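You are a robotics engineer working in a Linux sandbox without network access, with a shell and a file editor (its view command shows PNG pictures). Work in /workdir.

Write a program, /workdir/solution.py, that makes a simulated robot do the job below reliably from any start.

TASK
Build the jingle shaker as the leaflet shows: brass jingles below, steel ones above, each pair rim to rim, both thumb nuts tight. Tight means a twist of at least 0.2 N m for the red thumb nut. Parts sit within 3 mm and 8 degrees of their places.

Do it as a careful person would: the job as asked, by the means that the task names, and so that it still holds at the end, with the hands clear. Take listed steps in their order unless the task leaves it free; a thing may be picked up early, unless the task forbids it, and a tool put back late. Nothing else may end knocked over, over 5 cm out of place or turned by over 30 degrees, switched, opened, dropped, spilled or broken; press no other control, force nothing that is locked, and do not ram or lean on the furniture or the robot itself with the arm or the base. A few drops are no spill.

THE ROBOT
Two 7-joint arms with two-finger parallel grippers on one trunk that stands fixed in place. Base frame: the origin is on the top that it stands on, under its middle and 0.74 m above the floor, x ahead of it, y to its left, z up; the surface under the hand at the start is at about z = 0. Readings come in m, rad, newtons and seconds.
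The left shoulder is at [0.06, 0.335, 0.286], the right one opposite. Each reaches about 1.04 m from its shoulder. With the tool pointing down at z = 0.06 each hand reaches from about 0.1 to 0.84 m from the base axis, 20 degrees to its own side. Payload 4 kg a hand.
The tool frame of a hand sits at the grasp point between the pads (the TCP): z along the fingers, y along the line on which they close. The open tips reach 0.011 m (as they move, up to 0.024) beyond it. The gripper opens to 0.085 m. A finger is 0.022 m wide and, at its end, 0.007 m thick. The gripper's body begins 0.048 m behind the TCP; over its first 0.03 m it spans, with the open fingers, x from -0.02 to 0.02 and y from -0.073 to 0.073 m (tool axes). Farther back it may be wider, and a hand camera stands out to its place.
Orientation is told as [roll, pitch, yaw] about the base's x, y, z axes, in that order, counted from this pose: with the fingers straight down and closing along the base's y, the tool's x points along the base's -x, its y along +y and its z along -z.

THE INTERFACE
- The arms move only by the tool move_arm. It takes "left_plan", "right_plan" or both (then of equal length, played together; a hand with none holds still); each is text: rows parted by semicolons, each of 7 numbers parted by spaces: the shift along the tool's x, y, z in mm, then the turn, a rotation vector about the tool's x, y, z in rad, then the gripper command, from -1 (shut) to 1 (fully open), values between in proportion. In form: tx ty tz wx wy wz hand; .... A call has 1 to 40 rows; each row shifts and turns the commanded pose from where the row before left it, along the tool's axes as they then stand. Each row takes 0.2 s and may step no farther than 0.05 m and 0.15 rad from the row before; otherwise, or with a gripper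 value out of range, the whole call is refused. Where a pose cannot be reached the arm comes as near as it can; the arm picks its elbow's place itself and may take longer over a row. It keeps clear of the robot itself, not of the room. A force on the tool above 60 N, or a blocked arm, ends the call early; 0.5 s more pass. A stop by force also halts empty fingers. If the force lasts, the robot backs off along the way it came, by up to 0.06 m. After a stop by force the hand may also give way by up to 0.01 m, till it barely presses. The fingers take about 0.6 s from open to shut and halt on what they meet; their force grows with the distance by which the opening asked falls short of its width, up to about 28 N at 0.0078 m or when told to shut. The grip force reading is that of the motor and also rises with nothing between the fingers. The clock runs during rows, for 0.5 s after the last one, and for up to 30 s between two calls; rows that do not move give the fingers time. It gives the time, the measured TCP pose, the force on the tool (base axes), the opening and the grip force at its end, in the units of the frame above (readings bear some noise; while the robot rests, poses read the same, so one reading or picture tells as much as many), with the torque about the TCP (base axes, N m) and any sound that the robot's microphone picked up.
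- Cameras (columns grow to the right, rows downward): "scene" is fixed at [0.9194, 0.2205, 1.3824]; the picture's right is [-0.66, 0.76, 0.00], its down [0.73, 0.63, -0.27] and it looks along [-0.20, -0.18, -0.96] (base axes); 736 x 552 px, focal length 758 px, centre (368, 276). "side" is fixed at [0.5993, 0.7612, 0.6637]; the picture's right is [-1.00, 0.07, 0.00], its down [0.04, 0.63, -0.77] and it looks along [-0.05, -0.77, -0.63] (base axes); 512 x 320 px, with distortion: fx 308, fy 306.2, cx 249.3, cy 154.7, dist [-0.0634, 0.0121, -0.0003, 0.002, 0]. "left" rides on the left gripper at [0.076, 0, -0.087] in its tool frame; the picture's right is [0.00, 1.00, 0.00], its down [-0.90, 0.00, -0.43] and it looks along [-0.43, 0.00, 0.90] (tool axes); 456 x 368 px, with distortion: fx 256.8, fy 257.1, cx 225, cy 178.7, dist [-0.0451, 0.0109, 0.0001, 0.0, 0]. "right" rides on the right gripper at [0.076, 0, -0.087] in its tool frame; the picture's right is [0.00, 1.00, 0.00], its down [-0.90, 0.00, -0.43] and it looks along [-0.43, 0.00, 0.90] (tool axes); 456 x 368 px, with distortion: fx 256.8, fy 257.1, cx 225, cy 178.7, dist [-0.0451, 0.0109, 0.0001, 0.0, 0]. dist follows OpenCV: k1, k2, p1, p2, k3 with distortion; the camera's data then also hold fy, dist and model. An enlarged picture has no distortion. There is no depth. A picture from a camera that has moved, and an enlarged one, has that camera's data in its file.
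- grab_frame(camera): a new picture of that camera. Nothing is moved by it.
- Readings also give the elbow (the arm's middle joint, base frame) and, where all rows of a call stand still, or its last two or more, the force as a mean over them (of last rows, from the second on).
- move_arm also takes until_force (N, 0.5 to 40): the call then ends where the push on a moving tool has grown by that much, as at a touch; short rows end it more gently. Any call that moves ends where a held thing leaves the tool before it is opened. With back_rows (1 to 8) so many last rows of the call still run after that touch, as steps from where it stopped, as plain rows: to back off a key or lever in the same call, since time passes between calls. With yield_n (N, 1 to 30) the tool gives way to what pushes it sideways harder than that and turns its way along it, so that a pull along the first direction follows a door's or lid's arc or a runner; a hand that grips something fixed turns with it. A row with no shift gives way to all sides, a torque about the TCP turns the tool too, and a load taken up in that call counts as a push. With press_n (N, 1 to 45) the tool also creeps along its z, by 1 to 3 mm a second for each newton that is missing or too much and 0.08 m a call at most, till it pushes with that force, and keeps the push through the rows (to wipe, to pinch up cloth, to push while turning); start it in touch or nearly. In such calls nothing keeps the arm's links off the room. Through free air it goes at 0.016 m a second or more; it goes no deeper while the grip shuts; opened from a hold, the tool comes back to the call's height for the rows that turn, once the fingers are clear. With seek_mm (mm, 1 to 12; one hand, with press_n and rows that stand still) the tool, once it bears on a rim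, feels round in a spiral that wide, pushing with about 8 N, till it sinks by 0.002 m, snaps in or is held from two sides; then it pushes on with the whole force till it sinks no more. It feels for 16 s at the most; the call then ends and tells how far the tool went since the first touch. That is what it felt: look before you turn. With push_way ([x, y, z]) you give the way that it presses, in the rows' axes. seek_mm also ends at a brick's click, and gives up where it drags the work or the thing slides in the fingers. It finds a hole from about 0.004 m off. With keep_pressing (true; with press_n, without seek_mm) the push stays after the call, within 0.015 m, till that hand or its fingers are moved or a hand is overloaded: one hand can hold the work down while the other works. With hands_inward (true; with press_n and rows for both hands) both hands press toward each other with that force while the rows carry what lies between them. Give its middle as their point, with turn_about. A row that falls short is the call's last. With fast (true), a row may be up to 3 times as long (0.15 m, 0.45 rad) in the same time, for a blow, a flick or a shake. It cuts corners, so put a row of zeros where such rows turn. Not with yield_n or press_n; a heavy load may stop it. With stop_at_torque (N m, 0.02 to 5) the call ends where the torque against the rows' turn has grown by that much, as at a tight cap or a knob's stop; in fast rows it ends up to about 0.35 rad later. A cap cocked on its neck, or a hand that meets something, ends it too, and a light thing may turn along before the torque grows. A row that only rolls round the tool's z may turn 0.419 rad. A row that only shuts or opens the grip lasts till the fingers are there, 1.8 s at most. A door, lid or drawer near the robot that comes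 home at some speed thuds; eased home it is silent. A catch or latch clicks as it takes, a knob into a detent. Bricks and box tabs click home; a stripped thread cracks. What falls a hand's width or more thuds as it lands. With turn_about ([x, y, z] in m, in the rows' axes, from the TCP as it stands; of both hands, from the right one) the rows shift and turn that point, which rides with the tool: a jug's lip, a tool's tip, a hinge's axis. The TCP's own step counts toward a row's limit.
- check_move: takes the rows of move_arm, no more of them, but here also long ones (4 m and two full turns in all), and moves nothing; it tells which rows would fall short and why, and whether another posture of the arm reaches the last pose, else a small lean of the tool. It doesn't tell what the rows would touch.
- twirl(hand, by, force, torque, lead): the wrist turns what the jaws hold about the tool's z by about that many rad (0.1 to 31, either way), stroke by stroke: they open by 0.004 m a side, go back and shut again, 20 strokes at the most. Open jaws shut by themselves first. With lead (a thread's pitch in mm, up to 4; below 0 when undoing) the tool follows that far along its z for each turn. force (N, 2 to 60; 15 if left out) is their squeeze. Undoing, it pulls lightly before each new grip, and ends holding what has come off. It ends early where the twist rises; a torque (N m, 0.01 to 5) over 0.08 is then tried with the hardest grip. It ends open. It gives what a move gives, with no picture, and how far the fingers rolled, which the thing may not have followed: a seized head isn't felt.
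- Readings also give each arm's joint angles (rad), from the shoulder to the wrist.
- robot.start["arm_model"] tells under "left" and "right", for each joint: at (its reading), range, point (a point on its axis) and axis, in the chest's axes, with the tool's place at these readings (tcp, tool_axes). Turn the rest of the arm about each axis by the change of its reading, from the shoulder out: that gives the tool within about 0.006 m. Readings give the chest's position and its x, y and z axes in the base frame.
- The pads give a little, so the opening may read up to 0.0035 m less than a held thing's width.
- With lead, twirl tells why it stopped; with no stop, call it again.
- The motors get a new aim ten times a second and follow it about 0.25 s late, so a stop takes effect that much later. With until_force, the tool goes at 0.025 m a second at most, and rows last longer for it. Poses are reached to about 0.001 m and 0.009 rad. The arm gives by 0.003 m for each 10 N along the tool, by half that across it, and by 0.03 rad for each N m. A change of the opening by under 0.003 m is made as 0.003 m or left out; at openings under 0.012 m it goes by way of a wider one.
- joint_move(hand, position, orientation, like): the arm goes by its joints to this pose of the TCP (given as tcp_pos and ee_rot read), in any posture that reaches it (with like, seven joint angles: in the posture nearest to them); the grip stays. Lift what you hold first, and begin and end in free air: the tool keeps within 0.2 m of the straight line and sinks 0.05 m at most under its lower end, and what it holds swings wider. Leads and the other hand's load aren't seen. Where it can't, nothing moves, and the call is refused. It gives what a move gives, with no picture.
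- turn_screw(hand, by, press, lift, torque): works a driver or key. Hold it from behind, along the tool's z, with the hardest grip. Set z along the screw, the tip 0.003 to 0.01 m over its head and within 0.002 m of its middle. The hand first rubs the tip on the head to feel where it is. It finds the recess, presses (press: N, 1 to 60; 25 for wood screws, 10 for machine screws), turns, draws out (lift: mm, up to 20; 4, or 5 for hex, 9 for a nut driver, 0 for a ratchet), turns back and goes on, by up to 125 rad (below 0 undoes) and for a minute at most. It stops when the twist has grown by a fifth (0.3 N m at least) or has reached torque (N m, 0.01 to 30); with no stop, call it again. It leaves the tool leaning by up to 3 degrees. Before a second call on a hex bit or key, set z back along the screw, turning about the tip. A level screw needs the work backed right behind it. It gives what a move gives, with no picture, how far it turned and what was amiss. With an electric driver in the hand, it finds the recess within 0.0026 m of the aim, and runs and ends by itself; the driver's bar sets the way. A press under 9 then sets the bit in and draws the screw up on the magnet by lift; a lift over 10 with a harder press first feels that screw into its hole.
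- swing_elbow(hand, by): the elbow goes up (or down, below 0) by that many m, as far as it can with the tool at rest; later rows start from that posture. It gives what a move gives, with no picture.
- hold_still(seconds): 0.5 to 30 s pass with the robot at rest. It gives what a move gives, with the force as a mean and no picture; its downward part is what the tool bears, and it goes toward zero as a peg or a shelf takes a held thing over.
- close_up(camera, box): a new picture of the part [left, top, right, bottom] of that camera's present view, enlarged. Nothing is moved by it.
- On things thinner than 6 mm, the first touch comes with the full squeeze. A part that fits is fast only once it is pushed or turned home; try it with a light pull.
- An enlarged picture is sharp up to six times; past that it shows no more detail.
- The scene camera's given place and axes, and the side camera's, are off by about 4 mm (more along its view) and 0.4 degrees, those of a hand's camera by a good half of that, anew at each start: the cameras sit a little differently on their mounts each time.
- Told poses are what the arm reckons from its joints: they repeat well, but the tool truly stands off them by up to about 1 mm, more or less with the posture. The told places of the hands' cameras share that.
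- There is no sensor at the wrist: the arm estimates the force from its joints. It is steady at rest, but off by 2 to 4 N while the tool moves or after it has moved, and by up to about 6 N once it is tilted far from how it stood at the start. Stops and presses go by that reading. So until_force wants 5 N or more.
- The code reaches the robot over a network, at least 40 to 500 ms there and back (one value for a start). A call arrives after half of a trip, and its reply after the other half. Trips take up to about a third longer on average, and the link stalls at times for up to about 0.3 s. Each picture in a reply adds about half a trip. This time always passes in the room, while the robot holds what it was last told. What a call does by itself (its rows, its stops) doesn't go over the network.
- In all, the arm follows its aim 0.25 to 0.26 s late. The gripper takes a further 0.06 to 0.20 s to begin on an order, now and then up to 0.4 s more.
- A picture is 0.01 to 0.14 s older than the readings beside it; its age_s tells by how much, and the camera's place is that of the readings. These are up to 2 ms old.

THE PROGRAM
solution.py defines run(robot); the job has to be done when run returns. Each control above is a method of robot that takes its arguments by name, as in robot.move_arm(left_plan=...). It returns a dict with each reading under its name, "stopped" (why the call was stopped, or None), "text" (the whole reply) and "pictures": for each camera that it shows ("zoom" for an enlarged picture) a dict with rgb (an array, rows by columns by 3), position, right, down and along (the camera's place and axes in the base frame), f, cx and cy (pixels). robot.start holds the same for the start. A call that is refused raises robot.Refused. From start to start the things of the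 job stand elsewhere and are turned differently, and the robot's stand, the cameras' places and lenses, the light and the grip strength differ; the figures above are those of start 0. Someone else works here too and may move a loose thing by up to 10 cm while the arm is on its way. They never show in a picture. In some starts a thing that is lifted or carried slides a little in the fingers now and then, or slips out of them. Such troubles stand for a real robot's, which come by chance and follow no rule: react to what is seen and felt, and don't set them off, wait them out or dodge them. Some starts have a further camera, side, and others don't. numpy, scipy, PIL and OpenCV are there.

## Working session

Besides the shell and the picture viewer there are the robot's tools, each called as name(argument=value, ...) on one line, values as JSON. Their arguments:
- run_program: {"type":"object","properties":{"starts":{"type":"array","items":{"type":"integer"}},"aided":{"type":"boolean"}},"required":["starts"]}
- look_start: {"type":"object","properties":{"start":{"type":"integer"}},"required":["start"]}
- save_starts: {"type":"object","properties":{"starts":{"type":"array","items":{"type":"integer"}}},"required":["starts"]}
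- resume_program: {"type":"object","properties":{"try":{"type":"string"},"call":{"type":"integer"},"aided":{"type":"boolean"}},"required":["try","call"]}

Start 0 reads:
t: 0.0
left_tcp_pos: [0.4372, 0.1421, 0.2804]
left_ee_rot: [0.0, 0.0, 0.002]
left_contact_force: [0.0, 0.0, 0.0]
left_wrist_torque: [0.0, 0.0, 0.0]
left_width: 0.0851
left_grip_force: 0.1
left_joint angles: [0.007, 0.365, -0.637, 1.576, 0.223, 1.276, 2.464]
left_elbow: [0.2071, 0.336, 0.6802]
right_tcp_pos: [0.436, -0.1456, 0.3145]
right_ee_rot: [0.002, 0.002, 0.002]
right_contact_force: [0.0, 0.0, 0.0]
right_wrist_torque: [0.0, 0.0, 0.0]
right_width: 0.0851
right_grip_force: 0.0
right_joint angles: [-0.024, 0.339, -0.67, 1.501, 0.211, 1.375, 2.485]
right_elbow: [0.1959, -0.3401, 0.684]
chest position: [0.0, -0.0001, 0.2859]
chest axes: [[1.0, 0.0005, 0.0], [-0.0005, 1.0, 0.0], [0.0, 0.0, 1.0]]
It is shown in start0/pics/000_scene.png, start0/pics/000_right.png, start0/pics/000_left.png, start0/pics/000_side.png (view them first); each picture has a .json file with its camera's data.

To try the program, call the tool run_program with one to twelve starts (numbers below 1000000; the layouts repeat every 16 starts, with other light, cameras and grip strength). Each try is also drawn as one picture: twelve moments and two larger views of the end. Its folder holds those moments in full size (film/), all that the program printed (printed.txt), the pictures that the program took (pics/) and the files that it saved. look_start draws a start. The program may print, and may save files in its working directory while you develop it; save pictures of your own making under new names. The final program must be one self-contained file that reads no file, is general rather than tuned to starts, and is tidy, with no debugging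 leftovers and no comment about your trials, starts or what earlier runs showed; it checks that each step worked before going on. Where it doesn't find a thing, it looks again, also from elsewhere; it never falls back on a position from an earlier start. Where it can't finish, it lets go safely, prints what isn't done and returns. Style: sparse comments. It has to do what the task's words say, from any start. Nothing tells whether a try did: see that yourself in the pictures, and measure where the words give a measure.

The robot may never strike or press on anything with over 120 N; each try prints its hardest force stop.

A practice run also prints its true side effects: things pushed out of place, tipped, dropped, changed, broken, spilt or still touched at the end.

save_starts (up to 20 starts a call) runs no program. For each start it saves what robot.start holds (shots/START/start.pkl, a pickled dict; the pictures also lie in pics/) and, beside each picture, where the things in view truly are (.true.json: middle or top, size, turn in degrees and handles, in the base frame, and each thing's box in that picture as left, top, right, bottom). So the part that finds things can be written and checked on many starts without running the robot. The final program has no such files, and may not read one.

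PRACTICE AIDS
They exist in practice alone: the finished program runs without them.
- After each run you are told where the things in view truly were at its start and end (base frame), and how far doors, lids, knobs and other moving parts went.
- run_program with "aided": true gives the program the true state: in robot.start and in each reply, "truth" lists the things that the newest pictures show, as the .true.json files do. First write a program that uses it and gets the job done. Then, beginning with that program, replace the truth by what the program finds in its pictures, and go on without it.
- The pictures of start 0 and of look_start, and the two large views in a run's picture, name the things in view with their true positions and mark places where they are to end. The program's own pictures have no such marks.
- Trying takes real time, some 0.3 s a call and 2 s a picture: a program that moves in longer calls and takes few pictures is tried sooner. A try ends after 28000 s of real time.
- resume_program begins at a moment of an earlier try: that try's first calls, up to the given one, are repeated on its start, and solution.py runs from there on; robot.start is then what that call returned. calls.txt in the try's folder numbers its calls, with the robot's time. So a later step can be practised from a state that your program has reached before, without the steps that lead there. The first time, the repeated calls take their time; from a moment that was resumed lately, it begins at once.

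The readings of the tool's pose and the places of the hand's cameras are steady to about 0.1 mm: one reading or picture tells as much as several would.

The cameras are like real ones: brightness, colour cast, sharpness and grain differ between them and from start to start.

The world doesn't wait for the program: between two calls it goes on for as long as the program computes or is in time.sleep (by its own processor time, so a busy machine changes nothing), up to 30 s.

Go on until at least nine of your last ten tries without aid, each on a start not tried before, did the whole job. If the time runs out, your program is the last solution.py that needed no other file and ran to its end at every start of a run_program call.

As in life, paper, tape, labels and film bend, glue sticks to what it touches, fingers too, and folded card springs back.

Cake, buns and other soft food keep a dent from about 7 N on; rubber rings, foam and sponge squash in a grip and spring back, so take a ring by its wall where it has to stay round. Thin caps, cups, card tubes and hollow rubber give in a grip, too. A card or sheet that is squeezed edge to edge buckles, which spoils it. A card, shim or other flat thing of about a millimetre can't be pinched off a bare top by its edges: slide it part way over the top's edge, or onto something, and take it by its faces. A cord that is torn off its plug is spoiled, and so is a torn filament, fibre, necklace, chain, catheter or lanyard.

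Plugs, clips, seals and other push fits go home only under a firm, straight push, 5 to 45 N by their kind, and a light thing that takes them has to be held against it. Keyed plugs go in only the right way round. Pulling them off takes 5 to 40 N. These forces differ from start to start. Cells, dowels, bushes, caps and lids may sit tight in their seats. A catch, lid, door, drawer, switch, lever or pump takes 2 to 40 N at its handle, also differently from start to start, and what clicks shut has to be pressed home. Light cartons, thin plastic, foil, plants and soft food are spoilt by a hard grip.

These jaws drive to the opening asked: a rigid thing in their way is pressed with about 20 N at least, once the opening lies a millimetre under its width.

```bash
cd /workdir; ls -laR . | head -50; cat start0/pics/*.json; nproc; free -g; python3 -V
```

```text
.:
total 16
drwxr-xr-x  4 agent agent 4096 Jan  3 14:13 .
drwxr-xr-x 22 root  root  4096 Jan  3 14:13 ..
drwxr-xr-x  2 agent agent 4096 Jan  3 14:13 pics
drwxr-xr-x  3 agent agent 4096 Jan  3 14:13 start0

./pics:
total 8
drwxr-xr-x 2 agent agent 4096 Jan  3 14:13 .
drwxr-xr-x 4 agent agent 4096 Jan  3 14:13 ..

./start0:
total 12
drwxr-xr-x 3 agent agent 4096 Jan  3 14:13 .
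drwxr-xr-x 4 agent agent 4096 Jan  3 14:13 ..
drwxr-xr-x 2 agent agent 4096 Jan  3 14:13 pics

./start0/pics:
total 1308
drwxr-xr-x 2 agent agent   4096 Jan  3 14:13 .
drwxr-xr-x 3 agent agent   4096 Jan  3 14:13 ..
-rw-r--r-- 1 agent agent    266 Jan  1  1970 000_left.json
-rw-r--r-- 1 agent agent 258448 Jan  1  1970 000_left.png
-rw-r--r-- 1 agent agent    270 Jan  1  1970 000_right.json
-rw-r--r-- 1 agent agent 224775 Jan  1  1970 000_right.png
-rw-r--r-- 1 agent agent    198 Jan  1  1970 000_scene.json
-rw-r--r-- 1 agent agent 545521 Jan  1  1970 000_scene.png
-rw-r--r-- 1 agent agent    275 Jan  1  1970 000_side.json
-rw-r--r-- 1 agent agent 274751 Jan  1  1970 000_side.png
{"position": [0.3622, 0.1421, 0.3675], "right": [-0.0028, 1.0, 0.0], "down": [0.9027, 0.0025, 0.4303], "along": [0.4303, 0.0012, -0.9027], "f": 256.8, "cx": 225.0, "cy": 178.7, "fy": 257.1, "dist": [-0.0451, 0.0109, 0.0001, 0.0, 0], "model": "radial", "age_s": 0.02}{"position": [0.3595, -0.146, 0.4016], "right": [-0.0035, 1.0, 0.0017], "down": [0.9031, 0.0024, 0.4293], "along": [0.4293, 0.0031, -0.9032], "f": 256.8, "cx": 225.0, "cy": 178.7, "fy": 257.1, "dist": [-0.0451, 0.0109, 0.0001, 0.0, 0], "model": "radial", "age_s": 0.033}{"position": [0.9194, 0.2205, 1.3824], "right": [-0.6555, 0.7552, 0.0], "down": [0.7271, 0.6311, -0.2703], "along": [-0.2041, -0.1771, -0.9628], "f": 758.3, "cx": 368.0, "cy": 276.0, "age_s": 0.048}{"position": [0.5993, 0.7612, 0.6637], "right": [-0.9978, 0.0664, 0.0], "down": [0.042, 0.6315, -0.7743], "along": [-0.0514, -0.7725, -0.6329], "f": 308.0, "cx": 249.3, "cy": 154.7, "fy": 306.2, "dist": [-0.0634, 0.0121, -0.0003, 0.002, 0], "model": "radial", "age_s": 0.091}2
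               total        used        free      shared  buff/cache   available
Mem:               3           0           3           0           0           3
Swap:              0           0           0
Python 3.13.15
```

View /workdir/start0/pics/000_scene.png

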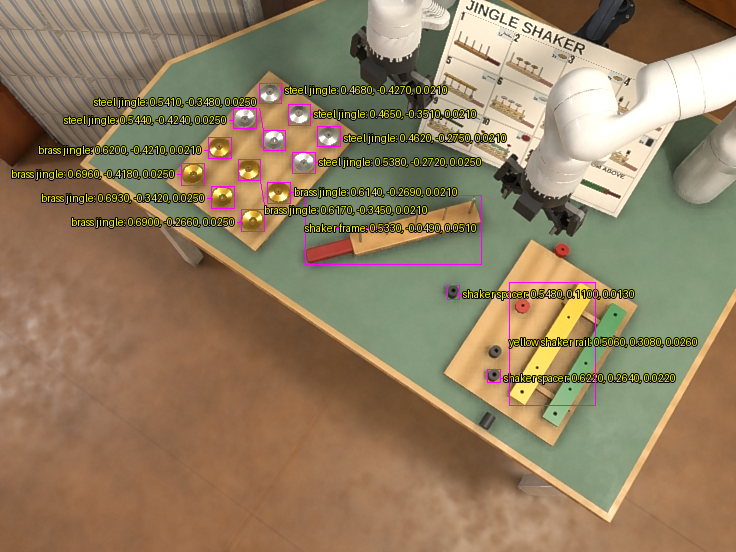

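View /workdir/start0/pics/000_right.png

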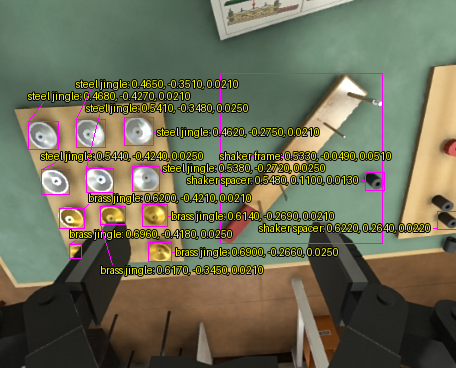

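View /workdir/start0/pics/000_left.png

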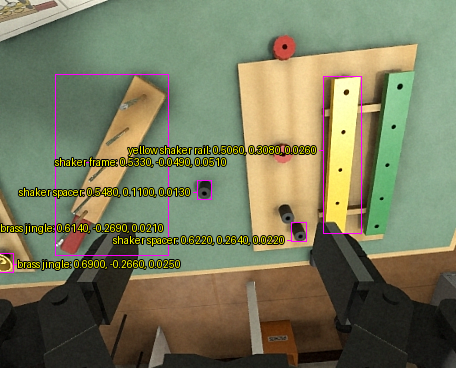

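View /workdir/start0/pics/000_side.png

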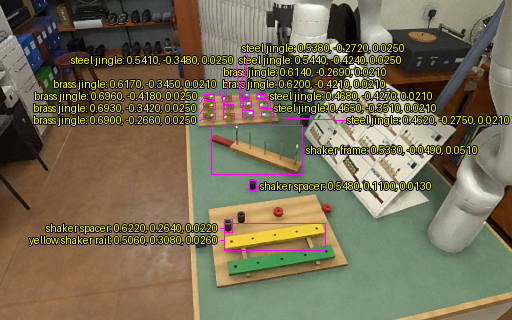

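save_starts(starts=[0,1,2,3,4,5,6,7,8,9,10,11,12,13,14,15])

```text
shots/0: start.pkl, pics/000_scene.true.json, pics/000_right.true.json, pics/000_left.true.json, pics/000_side.true.json
shots/1: start.pkl, pics/000_scene.true.json, pics/000_right.true.json, pics/000_left.true.json, pics/000_side.true.json
shots/2: start.pkl, pics/000_scene.true.json, pics/000_right.true.json, pics/000_left.true.json, pics/000_side.true.json
shots/3: start.pkl, pics/000_scene.true.json, pics/000_right.true.json, pics/000_left.true.json, pics/000_side.true.json
shots/4: start.pkl, pics/000_scene.true.json, pics/000_right.true.json, pics/000_left.true.json, pics/000_side.true.json
shots/5: start.pkl, pics/000_scene.true.json, pics/000_right.true.json, pics/000_left.true.json, pics/000_side.true.json
shots/6: start.pkl, pics/000_scene.true.json, pics/000_right.true.json, pics/000_left.true.json, pics/000_side.true.json
shots/7: start.pkl, pics/000_scene.true.json, pics/000_right.true.json, pics/000_left.true.json, pics/000_side.true.json
shots/8: start.pkl, pics/000_scene.true.json, pics/000_right.true.json, pics/000_left.true.json, pics/000_side.true.json
shots/9: start.pkl, pics/000_scene.true.json, pics/000_right.true.json, pics/000_left.true.json, pics/000_side.true.json
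shots/10: start.pkl, pics/000_scene.true.json, pics/000_right.true.json, pics/000_left.true.json, pics/000_side.true.json
shots/11: start.pkl, pics/000_scene.true.json, pics/000_right.true.json, pics/000_left.true.json, pics/000_side.true.json
shots/12: start.pkl, pics/000_scene.true.json, pics/000_right.true.json, pics/000_left.true.json, pics/000_side.true.json
shots/13: start.pkl, pics/000_scene.true.json, pics/000_right.true.json, pics/000_left.true.json, pics/000_side.true.json
shots/14: start.pkl, pics/000_scene.true.json, pics/000_right.true.json, pics/000_left.true.json, pics/000_side.true.json
shots/15: start.pkl, pics/000_scene.true.json, pics/000_right.true.json, pics/000_left.true.json, pics/000_side.true.json
```

```bash
cd /workdir; ls shots/0 shots/0/pics; cat shots/0/pics/000_scene.true.json; echo; python3 -c "
import pickle
d=pickle.load(open('shots/0/start.pkl','rb'))
for k,v in d.items():
    if k=='pictures':
        for c,p in v.items(): print(c,{a:(b.shape if hasattr(b,'shape') and b.ndim>1 else b) for a,b in p.items()})
    else: print(k,repr(v))
"; pip list 2>/dev/null
```

```text
shots/0:
pics
start.pkl

shots/0/pics:
000_left.json
000_left.png
000_left.true.json
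000_right.json
000_right.png
000_right.true.json
000_scene.json
000_scene.png
000_scene.true.json
000_side.json
000_side.png
000_side.true.json
{"time_s": 0.0, "things": [{"name": "shaker frame", "centre": [0.533, -0.049, 0.051], "size": [0.34, 0.046, 0.101], "yaw": -34.0, "tilt": 0, "foot_top_z": [0.0, 0.101], "box": [305, 195, 481, 264]}, {"name": "brass jingle", "centre": [0.696, -0.418, 0.025], "size": [0.044, 0.044, 0.006], "yaw": -178.0, "tilt": 0, "foot_top_z": [0.022, 0.028], "box": [181, 163, 204, 185]}, {"name": "brass jingle", "centre": [0.693, -0.342, 0.025], "size": [0.044, 0.044, 0.006], "yaw": -178.0, "tilt": 0, "foot_top_z": [0.022, 0.028], "box": [211, 186, 234, 208]}, {"name": "brass jingle", "centre": [0.69, -0.266, 0.025], "size": [0.044, 0.044, 0.006], "yaw": -178.0, "tilt": 0, "foot_top_z": [0.022, 0.028], "box": [241, 209, 264, 231]}, {"name": "brass jingle", "centre": [0.62, -0.421, 0.021], "size": [0.044, 0.044, 0.006], "yaw": -178.0, "tilt": 180, "foot_top_z": [0.019, 0.024], "box": [208, 137, 231, 158]}, {"name": "brass jingle", "centre": [0.617, -0.345, 0.021], "size": [0.044, 0.044, 0.006], "yaw": -178.0, "tilt": 180, "foot_top_z": [0.019, 0.024], "box": [238, 159, 260, 180]}, {"name": "brass jingle", "centre": [0.614, -0.269, 0.021], "size": [0.044, 0.044, 0.006], "yaw": -178.0, "tilt": 180, "foot_top_z": [0.019, 0.024], "box": [267, 182, 290, 203]}, {"name": "shaker spacer", "centre": [0.548, 0.11, 0.013], "size": [0.02, 0.02, 0.026], "yaw": 4.0, "tilt": 0, "foot_top_z": [0.0, 0.026], "box": [447, 285, 459, 299]}, {"name": "shaker spacer", "centre": [0.622, 0.264, 0.022], "size": [0.02, 0.02, 0.026], "yaw": -173.0, "tilt": 0, "foot_top_z": [0.009, 0.035], "box": [487, 369, 500, 382]}, {"name": "yellow shaker rail", "centre": [0.506, 0.308,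 0.026], "size": [0.25, 0.032, 0.01], "yaw": -173.0, "tilt": 0, "foot_top_z": [0.021, 0.031], "box": [509, 282, 595, 405]}, {"name": "steel jingle", "centre": [0.544, -0.424, 0.025], "size": [0.044, 0.044, 0.006], "yaw": -178.0, "tilt": 0, "foot_top_z": [0.022, 0.028], "box": [233, 108, 256, 128]}, {"name": "steel jingle", "centre": [0.541, -0.348, 0.025], "size": [0.044, 0.044, 0.006], "yaw": -178.0, "tilt": 0, "foot_top_z": [0.022, 0.028], "box": [263, 130, 285, 150]}, {"name": "steel jingle", "centre": [0.538, -0.272, 0.025], "size": [0.044, 0.044, 0.006], "yaw": -178.0, "tilt": 0, "foot_top_z": [0.022, 0.028], "box": [292, 152, 315, 173]}, {"name": "steel jingle", "centre": [0.468, -0.427, 0.021], "size": [0.044, 0.044, 0.006], "yaw": -178.0, "tilt": 180, "foot_top_z": [0.019, 0.024], "box": [259, 83, 281, 103]}, {"name": "steel jingle", "centre": [0.465, -0.351, 0.021], "size": [0.044, 0.044, 0.006], "yaw": -178.0, "tilt": 180, "foot_top_z": [0.019, 0.024], "box": [288, 104, 310, 125]}, {"name": "steel jingle", "centre": [0.462, -0.275, 0.021], "size": [0.044, 0.044, 0.006], "yaw": -178.0, "tilt": 180, "foot_top_z": [0.019, 0.024], "box": [317, 126, 340, 146]}]}
stopped None
text 't: 0.0\nleft_tcp_pos: [0.4372, 0.1421, 0.2804]\nleft_ee_rot: [0.0, 0.0, 0.002]\nleft_contact_force: [0.0, 0.0, 0.0]\nleft_wrist_torque: [0.0, 0.0, 0.0]\nleft_width: 0.0851\nleft_grip_force: 0.1\nleft_joint angles: [0.007, 0.365, -0.637, 1.576, 0.223, 1.276, 2.464]\nleft_elbow: [0.2071, 0.336, 0.6802]\nright_tcp_pos: [0.436, -0.1456, 0.3145]\nright_ee_rot: [0.002, 0.002, 0.002]\nright_contact_force: [0.0, 0.0, 0.0]\nright_wrist_torque: [0.0, 0.0, 0.0]\nright_width: 0.0851\nright_grip_force: 0.0\nright_joint angles: [-0.024, 0.339, -0.67, 1.501, 0.211, 1.375, 2.485]\nright_elbow: [0.1959, -0.3401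, 0.684]\nchest position: [0.0, -0.0001, 0.2859]\nchest axes: [[1.0, 0.0005, 0.0], [-0.0005, 1.0, 0.0], [0.0, 0.0, 1.0]]'
t 0.0
left_tcp_pos [0.4372, 0.1421, 0.2804]
left_ee_rot [0.0, 0.0, 0.002]
left_contact_force [0.0, 0.0, 0.0]
left_wrist_torque [0.0, 0.0, 0.0]
left_width 0.0851
left_grip_force 0.1
left_joint angles [0.007, 0.365, -0.637, 1.576, 0.223, 1.276, 2.464]
left_elbow [0.2071, 0.336, 0.6802]
right_tcp_pos [0.436, -0.1456, 0.3145]
right_ee_rot [0.002, 0.002, 0.002]
right_contact_force [0.0, 0.0, 0.0]
right_wrist_torque [0.0, 0.0, 0.0]
right_width 0.0851
right_grip_force 0.0
right_joint angles [-0.024, 0.339, -0.67, 1.501, 0.211, 1.375, 2.485]
right_elbow [0.1959, -0.3401, 0.684]
chest position [0.0, -0.0001, 0.2859]
chest axes [[1.0, 0.0005, 0.0], [-0.0005, 1.0, 0.0], [0.0, 0.0, 1.0]]
scene {'position': array([0.9194, 0.2205, 1.3824]), 'right': array([-0.6555,  0.7552,  0.    ]), 'down': array([ 0.7271,  0.6311, -0.2703]), 'along': array([-0.2041, -0.1771, -0.9628]), 'f': 758.3, 'cx': 368.0, 'cy': 276.0, 'age_s': 0.048, 'rgb': (552, 736, 3)}
right {'position': array([ 0.3595, -0.146 ,  0.4016]), 'right': array([-0.0035,  1.    ,  0.0017]), 'down': array([0.9031, 0.0024, 0.4293]), 'along': array([ 0.4293,  0.0031, -0.9032]), 'f': 256.8, 'cx': 225.0, 'cy': 178.7, 'fy': 257.1, 'dist': array([-0.0451,  0.0109,  0.0001,  0.    ,  0.    ]), 'model': 'radial', 'age_s': 0.033, 'rgb': (368, 456, 3)}
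left {'position': array([0.3622, 0.1421, 0.3675]), 'right': array([-0.0028,  1.    ,  0.    ]), 'down': array([0.9027, 0.0025, 0.4303]), 'along': array([ 0.4303,  0.0012, -0.9027]), 'f': 256.8, 'cx': 225.0, 'cy': 178.7, 'fy': 257.1, 'dist': array([-0.0451,  0.0109,  0.0001,  0.    ,  0.    ]), 'model': 'radial', 'age_s': 0.02, 'rgb': (368, 456, 3)}
side {'position': array([0.5993, 0.7612, 0.6637]), 'right': array([-0.9978,  0.0664,  0.    ]), 'down': array([ 0.042 ,  0.6315, -0.7743]), 'along': array([-0.0514, -0.7725, -0.6329]), 'f': 308.0, 'cx': 249.3, 'cy': 154.7, 'fy': 306.2, 'dist': array([-0.0634,  0.0121, -0.0003,  0.002 ,  0.    ]), 'model': 'radial', 'age_s': 0.091, 'rgb': (320, 512, 3)}
arm_model {'left': {'at': [0.00628, 0.36512, -0.6367, 1.57516, 0.2234, 1.27531, 2.46406], 'range': [[-3.05433, 3.05433], [-2.19911, 2.19911], [-3.05433, 3.05433], [0.03491, 2.53073], [-3.05433, 3.05433], [-2.04204, 2.04204], [-3.05433, 3.05433]], 'point': [[0.06, 0.33, -0.1283], [0.06, 0.3354, 0.0], [0.1352, 0.3413, 0.1965], [0.2067, 0.3357, 0.3944], [0.3586, 0.2057, 0.3351], [0.4375, 0.1421, 0.3042], [0.4373, 0.1419, 0.1368]], 'axis': [[0.0, 0.0, -1.0], [0.0062, 1.0, 0.0], [0.357, -0.0022, 0.9341], [0.5603, 0.8006, -0.2123], [0.7458, -0.5992, -0.2912], [0.6262, 0.7796, -0.0004], [-0.0003, -0.0002, -1.0]], 'slides': [False, False, False, False, False, False, False], 'tcp': [0.4373, 0.1419, -0.0053], 'tool_axes': [[-1.0, -0.0008, 0.0003], [-0.0008, 1.0, -0.0002], [-0.0003, -0.0002, -1.0]]}, 'right': {'at': [-0.02531, 0.33929, -0.66986, 1.50081, 0.21066, 1.37532, 2.48517], 'range': [[-3.05433, 3.05433], [-2.19911, 2.19911], [-3.05433, 3.05433], [0.03491, 2.53073], [-3.05433, 3.05433], [-2.04204, 2.04204], [-3.05433, 3.05433]], 'point': [[0.06, -0.33, -0.1283], [0.0599, -0.3354, 0.0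], [0.1297, -0.3435, 0.1984], [0.1961, -0.3402, 0.3981], [0.3542, -0.21, 0.3589], [0.4363, -0.1463, 0.3383], [0.436, -0.146, 0.1709]], 'axis': [[0.0, 0.0, 1.0], [0.0252, 0.9997, 0.0], [-0.3327, 0.0084, -0.943], [-0.5656, 0.7984, 0.2066], [-0.776, -0.6, 0.1944], [-0.6114, 0.7913, 0.0015], [0.0011, -0.0011, 1.0]], 'slides': [False, False, False, False, False, False, False], 'tcp': [0.4359, -0.1459, 0.0288], 'tool_axes': [[-1.0, -0.0015, 0.0011], [-0.0015, 1.0, 0.0011], [-0.0011, 0.0011, -1.0]]}}
```

```bash
cd /workdir; python3 -c "
import pickle, numpy as np
from PIL import Image
ims=[]
for s in range(16):
    d=pickle.load(open(f'shots/{s}/start.pkl','rb'))
    print(s, list(d['pictures']), d['left_tcp_pos'], d['right_tcp_pos'], d['chest position'], [ (c,p['rgb'].shape,p['f']) for c,p in d['pictures'].items()], d['pictures']['scene']['position'])
    ims.append(d['pictures']['scene']['rgb'])
for k in range(4):
    a=ims[4*k:4*k+4]
    Image.fromarray(np.vstack([np.hstack(a[:2]),np.hstack(a[2:])])).save(f'/tmp/m{k}.png')
"; python3 -c "import cv2, scipy, numpy; print(cv2.__version__, scipy.__version__, numpy.__version__)"; python3 -c "import matplotlib"; python3 -c "import torch"; python3 -c "import sklearn"; which gcc g++
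```

```text
0 ['scene', 'right', 'left', 'side'] [0.4372, 0.1421, 0.2804] [0.436, -0.1456, 0.3145] [0.0, -0.0001, 0.2859] [('scene', (552, 736, 3), 758.3), ('right', (368, 456, 3), 256.8), ('left', (368, 456, 3), 256.8), ('side', (320, 512, 3), 308.0)] [0.9194 0.2205 1.3824]
1 ['scene', 'right', 'left', 'side'] [0.4895, 0.2364, 0.272] [0.4845, -0.2475, 0.3285] [-0.0, 0.0001, 0.2857] [('scene', (552, 736, 3), 647.4), ('right', (368, 456, 3), 256.8), ('left', (368, 456, 3), 256.8), ('side', (320, 512, 3), 321.6)] [0.8699 0.0809 1.057 ]
2 ['scene', 'right', 'left', 'side'] [0.4325, 0.1545, 0.3655] [0.4316, -0.1594, 0.325] [0.0, -0.0, 0.2858] [('scene', (552, 736, 3), 677.0), ('right', (368, 456, 3), 256.8), ('left', (368, 456, 3), 256.8), ('side', (320, 512, 3), 317.7)] [ 0.8108 -0.0891  1.0938]
3 ['scene', 'right', 'left', 'side'] [0.4382, 0.1394, 0.2698] [0.4664, -0.2799, 0.259] [0.0, -0.0, 0.2856] [('scene', (552, 736, 3), 676.7), ('right', (368, 456, 3), 256.8), ('left', (368, 456, 3), 256.8), ('side', (320, 512, 3), 311.6)] [ 0.6873 -0.0793  1.0844]
4 ['scene', 'right', 'left', 'side'] [0.4479, 0.1039, 0.3179] [0.4758, -0.263, 0.3236] [0.0, -0.0001, 0.2859] [('scene', (552, 736, 3), 514.1), ('right', (368, 456, 3), 256.8), ('left', (368, 456, 3), 256.8), ('side', (320, 512, 3), 364.2)] [ 0.8217 -0.2398  1.058 ]
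5 ['scene', 'right', 'left', 'side'] [0.4419, 0.1277, 0.3232] [0.4891, -0.2367, 0.2433] [0.0001, -0.0001, 0.2857] [('scene', (552, 736, 3), 660.5), ('right', (368, 456, 3), 256.8), ('left', (368, 456, 3), 256.8), ('side', (320, 512, 3), 326.9)] [ 0.8489 -0.1228  1.0821]
6 ['scene', 'right', 'left', 'side'] [0.5141, 0.1743, 0.2443] [0.3731, -0.2691, 0.339] [0.0002, 0.0003, 0.2859] [('scene', (552, 736, 3), 571.0), ('right', (368, 456, 3), 256.8), ('left', (368, 456, 3), 256.8), ('side', (320, 512, 3), 418.2)] [ 0.7431 -0.2547  1.0959]
7 ['scene', 'right', 'left', 'side'] [0.4339, 0.1529, 0.3234] [0.4829, -0.2495, 0.2768] [0.0001, -0.0001, 0.286] [('scene', (552, 736, 3), 641.5), ('right', (368, 456, 3), 256.8), ('left', (368, 456, 3), 256.8), ('side', (320, 512, 3), 418.2)] [0.88   0.0338 1.0585]
8 ['scene', 'right', 'left', 'side'] [0.4281, 0.1669, 0.2764] [0.4281, -0.1689, 0.3046] [0.0001, -0.0, 0.2859] [('scene', (552, 736, 3), 626.6), ('right', (368, 456, 3), 256.8), ('left', (368, 456, 3), 256.8), ('side', (320, 512, 3), 335.6)] [0.877  0.0397 1.0781]
9 ['scene', 'right', 'left', 'side'] [0.4969, 0.2215, 0.263] [0.4346, -0.1504, 0.3304] [-0.0, 0.0001, 0.2857] [('scene', (552, 736, 3), 646.1), ('right', (368, 456, 3), 256.8), ('left', (368, 456, 3), 256.8), ('side', (320, 512, 3), 401.4)] [ 0.8391 -0.0557  1.0774]
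10 ['scene', 'right', 'left', 'side'] [0.4069, 0.2141, 0.2834] [0.4354, -0.1461, 0.2944] [-0.0, 0.0002, 0.2859] [('scene', (552, 736, 3), 561.2), ('right', (368, 456, 3), 256.8), ('left', (368, 456, 3), 256.8), ('side', (320, 512, 3), 418.2)] [ 0.6004 -0.123   1.0744]
11 ['scene', 'right', 'left', 'side'] [0.4248, 0.1752, 0.3137] [0.5062, -0.302, 0.2799] [-0.0001, -0.0, 0.2857] [('scene', (552, 736, 3), 612.9), ('right', (368, 456, 3), 256.8), ('left', (368, 456, 3), 256.8), ('side', (320, 512, 3), 359.5)] [0.8999 0.1055 1.0224]
12 ['scene', 'right', 'left', 'side'] [0.4523, 0.0836, 0.3014] [0.4715, -0.2701, 0.3344] [0.0, -0.0002, 0.2858] [('scene', (552, 736, 3), 758.3), ('right', (368, 456, 3), 256.8), ('left', (368, 456, 3), 256.8), ('side', (320, 512, 3), 418.2)] [1.0055 0.0987 1.3664]
13 ['scene', 'right', 'left', 'side'] [0.4378, 0.1401, 0.3225] [0.4866, -0.2423, 0.3051] [0.0, 0.0, 0.2859] [('scene', (552, 736, 3), 638.6), ('right', (368, 456, 3), 256.8), ('left', (368, 456, 3), 256.8), ('side', (320, 512, 3), 418.2)] [0.8819 0.1052 1.0222]
14 ['scene', 'right', 'left', 'side'] [0.4347, 0.1502, 0.3477] [0.441, -0.1301, 0.3049] [-0.0002, 0.0001, 0.2858] [('scene', (552, 736, 3), 639.0), ('right', (368, 456, 3), 256.8), ('left', (368, 456, 3), 256.8), ('side', (320, 512, 3), 418.2)] [ 0.9072 -0.0794  1.0577]
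15 ['scene', 'right', 'left', 'side'] [0.4462, 0.1126, 0.2499] [0.4674, -0.2779, 0.3026] [-0.0, 0.0001, 0.2859] [('scene', (552, 736, 3), 627.5), ('right', (368, 456, 3), 256.8), ('left', (368, 456, 3), 256.8), ('side', (320, 512, 3), 355.4)] [ 0.7977 -0.0529  1.0857]
4.12.0 1.16.1 2.3.5Traceback (most recent call last):
  File "<string>", line 1, in <module>
    import matplotlib
ModuleNotFoundError: No module named 'matplotlib'
Traceback (most recent call last):
  File "<string>", line 1, in <module>
    import torch
ModuleNotFoundError: No module named 'torch'
Traceback (most recent call last):
  File "<string>", line 1, in <module>
    import sklearn
ModuleNotFoundError: No module named 'sklearn'
which: no gcc in (/usr/local/sbin:/usr/local/bin:/usr/sbin:/usr/bin:/sbin:/bin)
which: no g++ in (/usr/local/sbin:/usr/local/bin:/usr/sbin:/usr/bin:/sbin:/bin)
```

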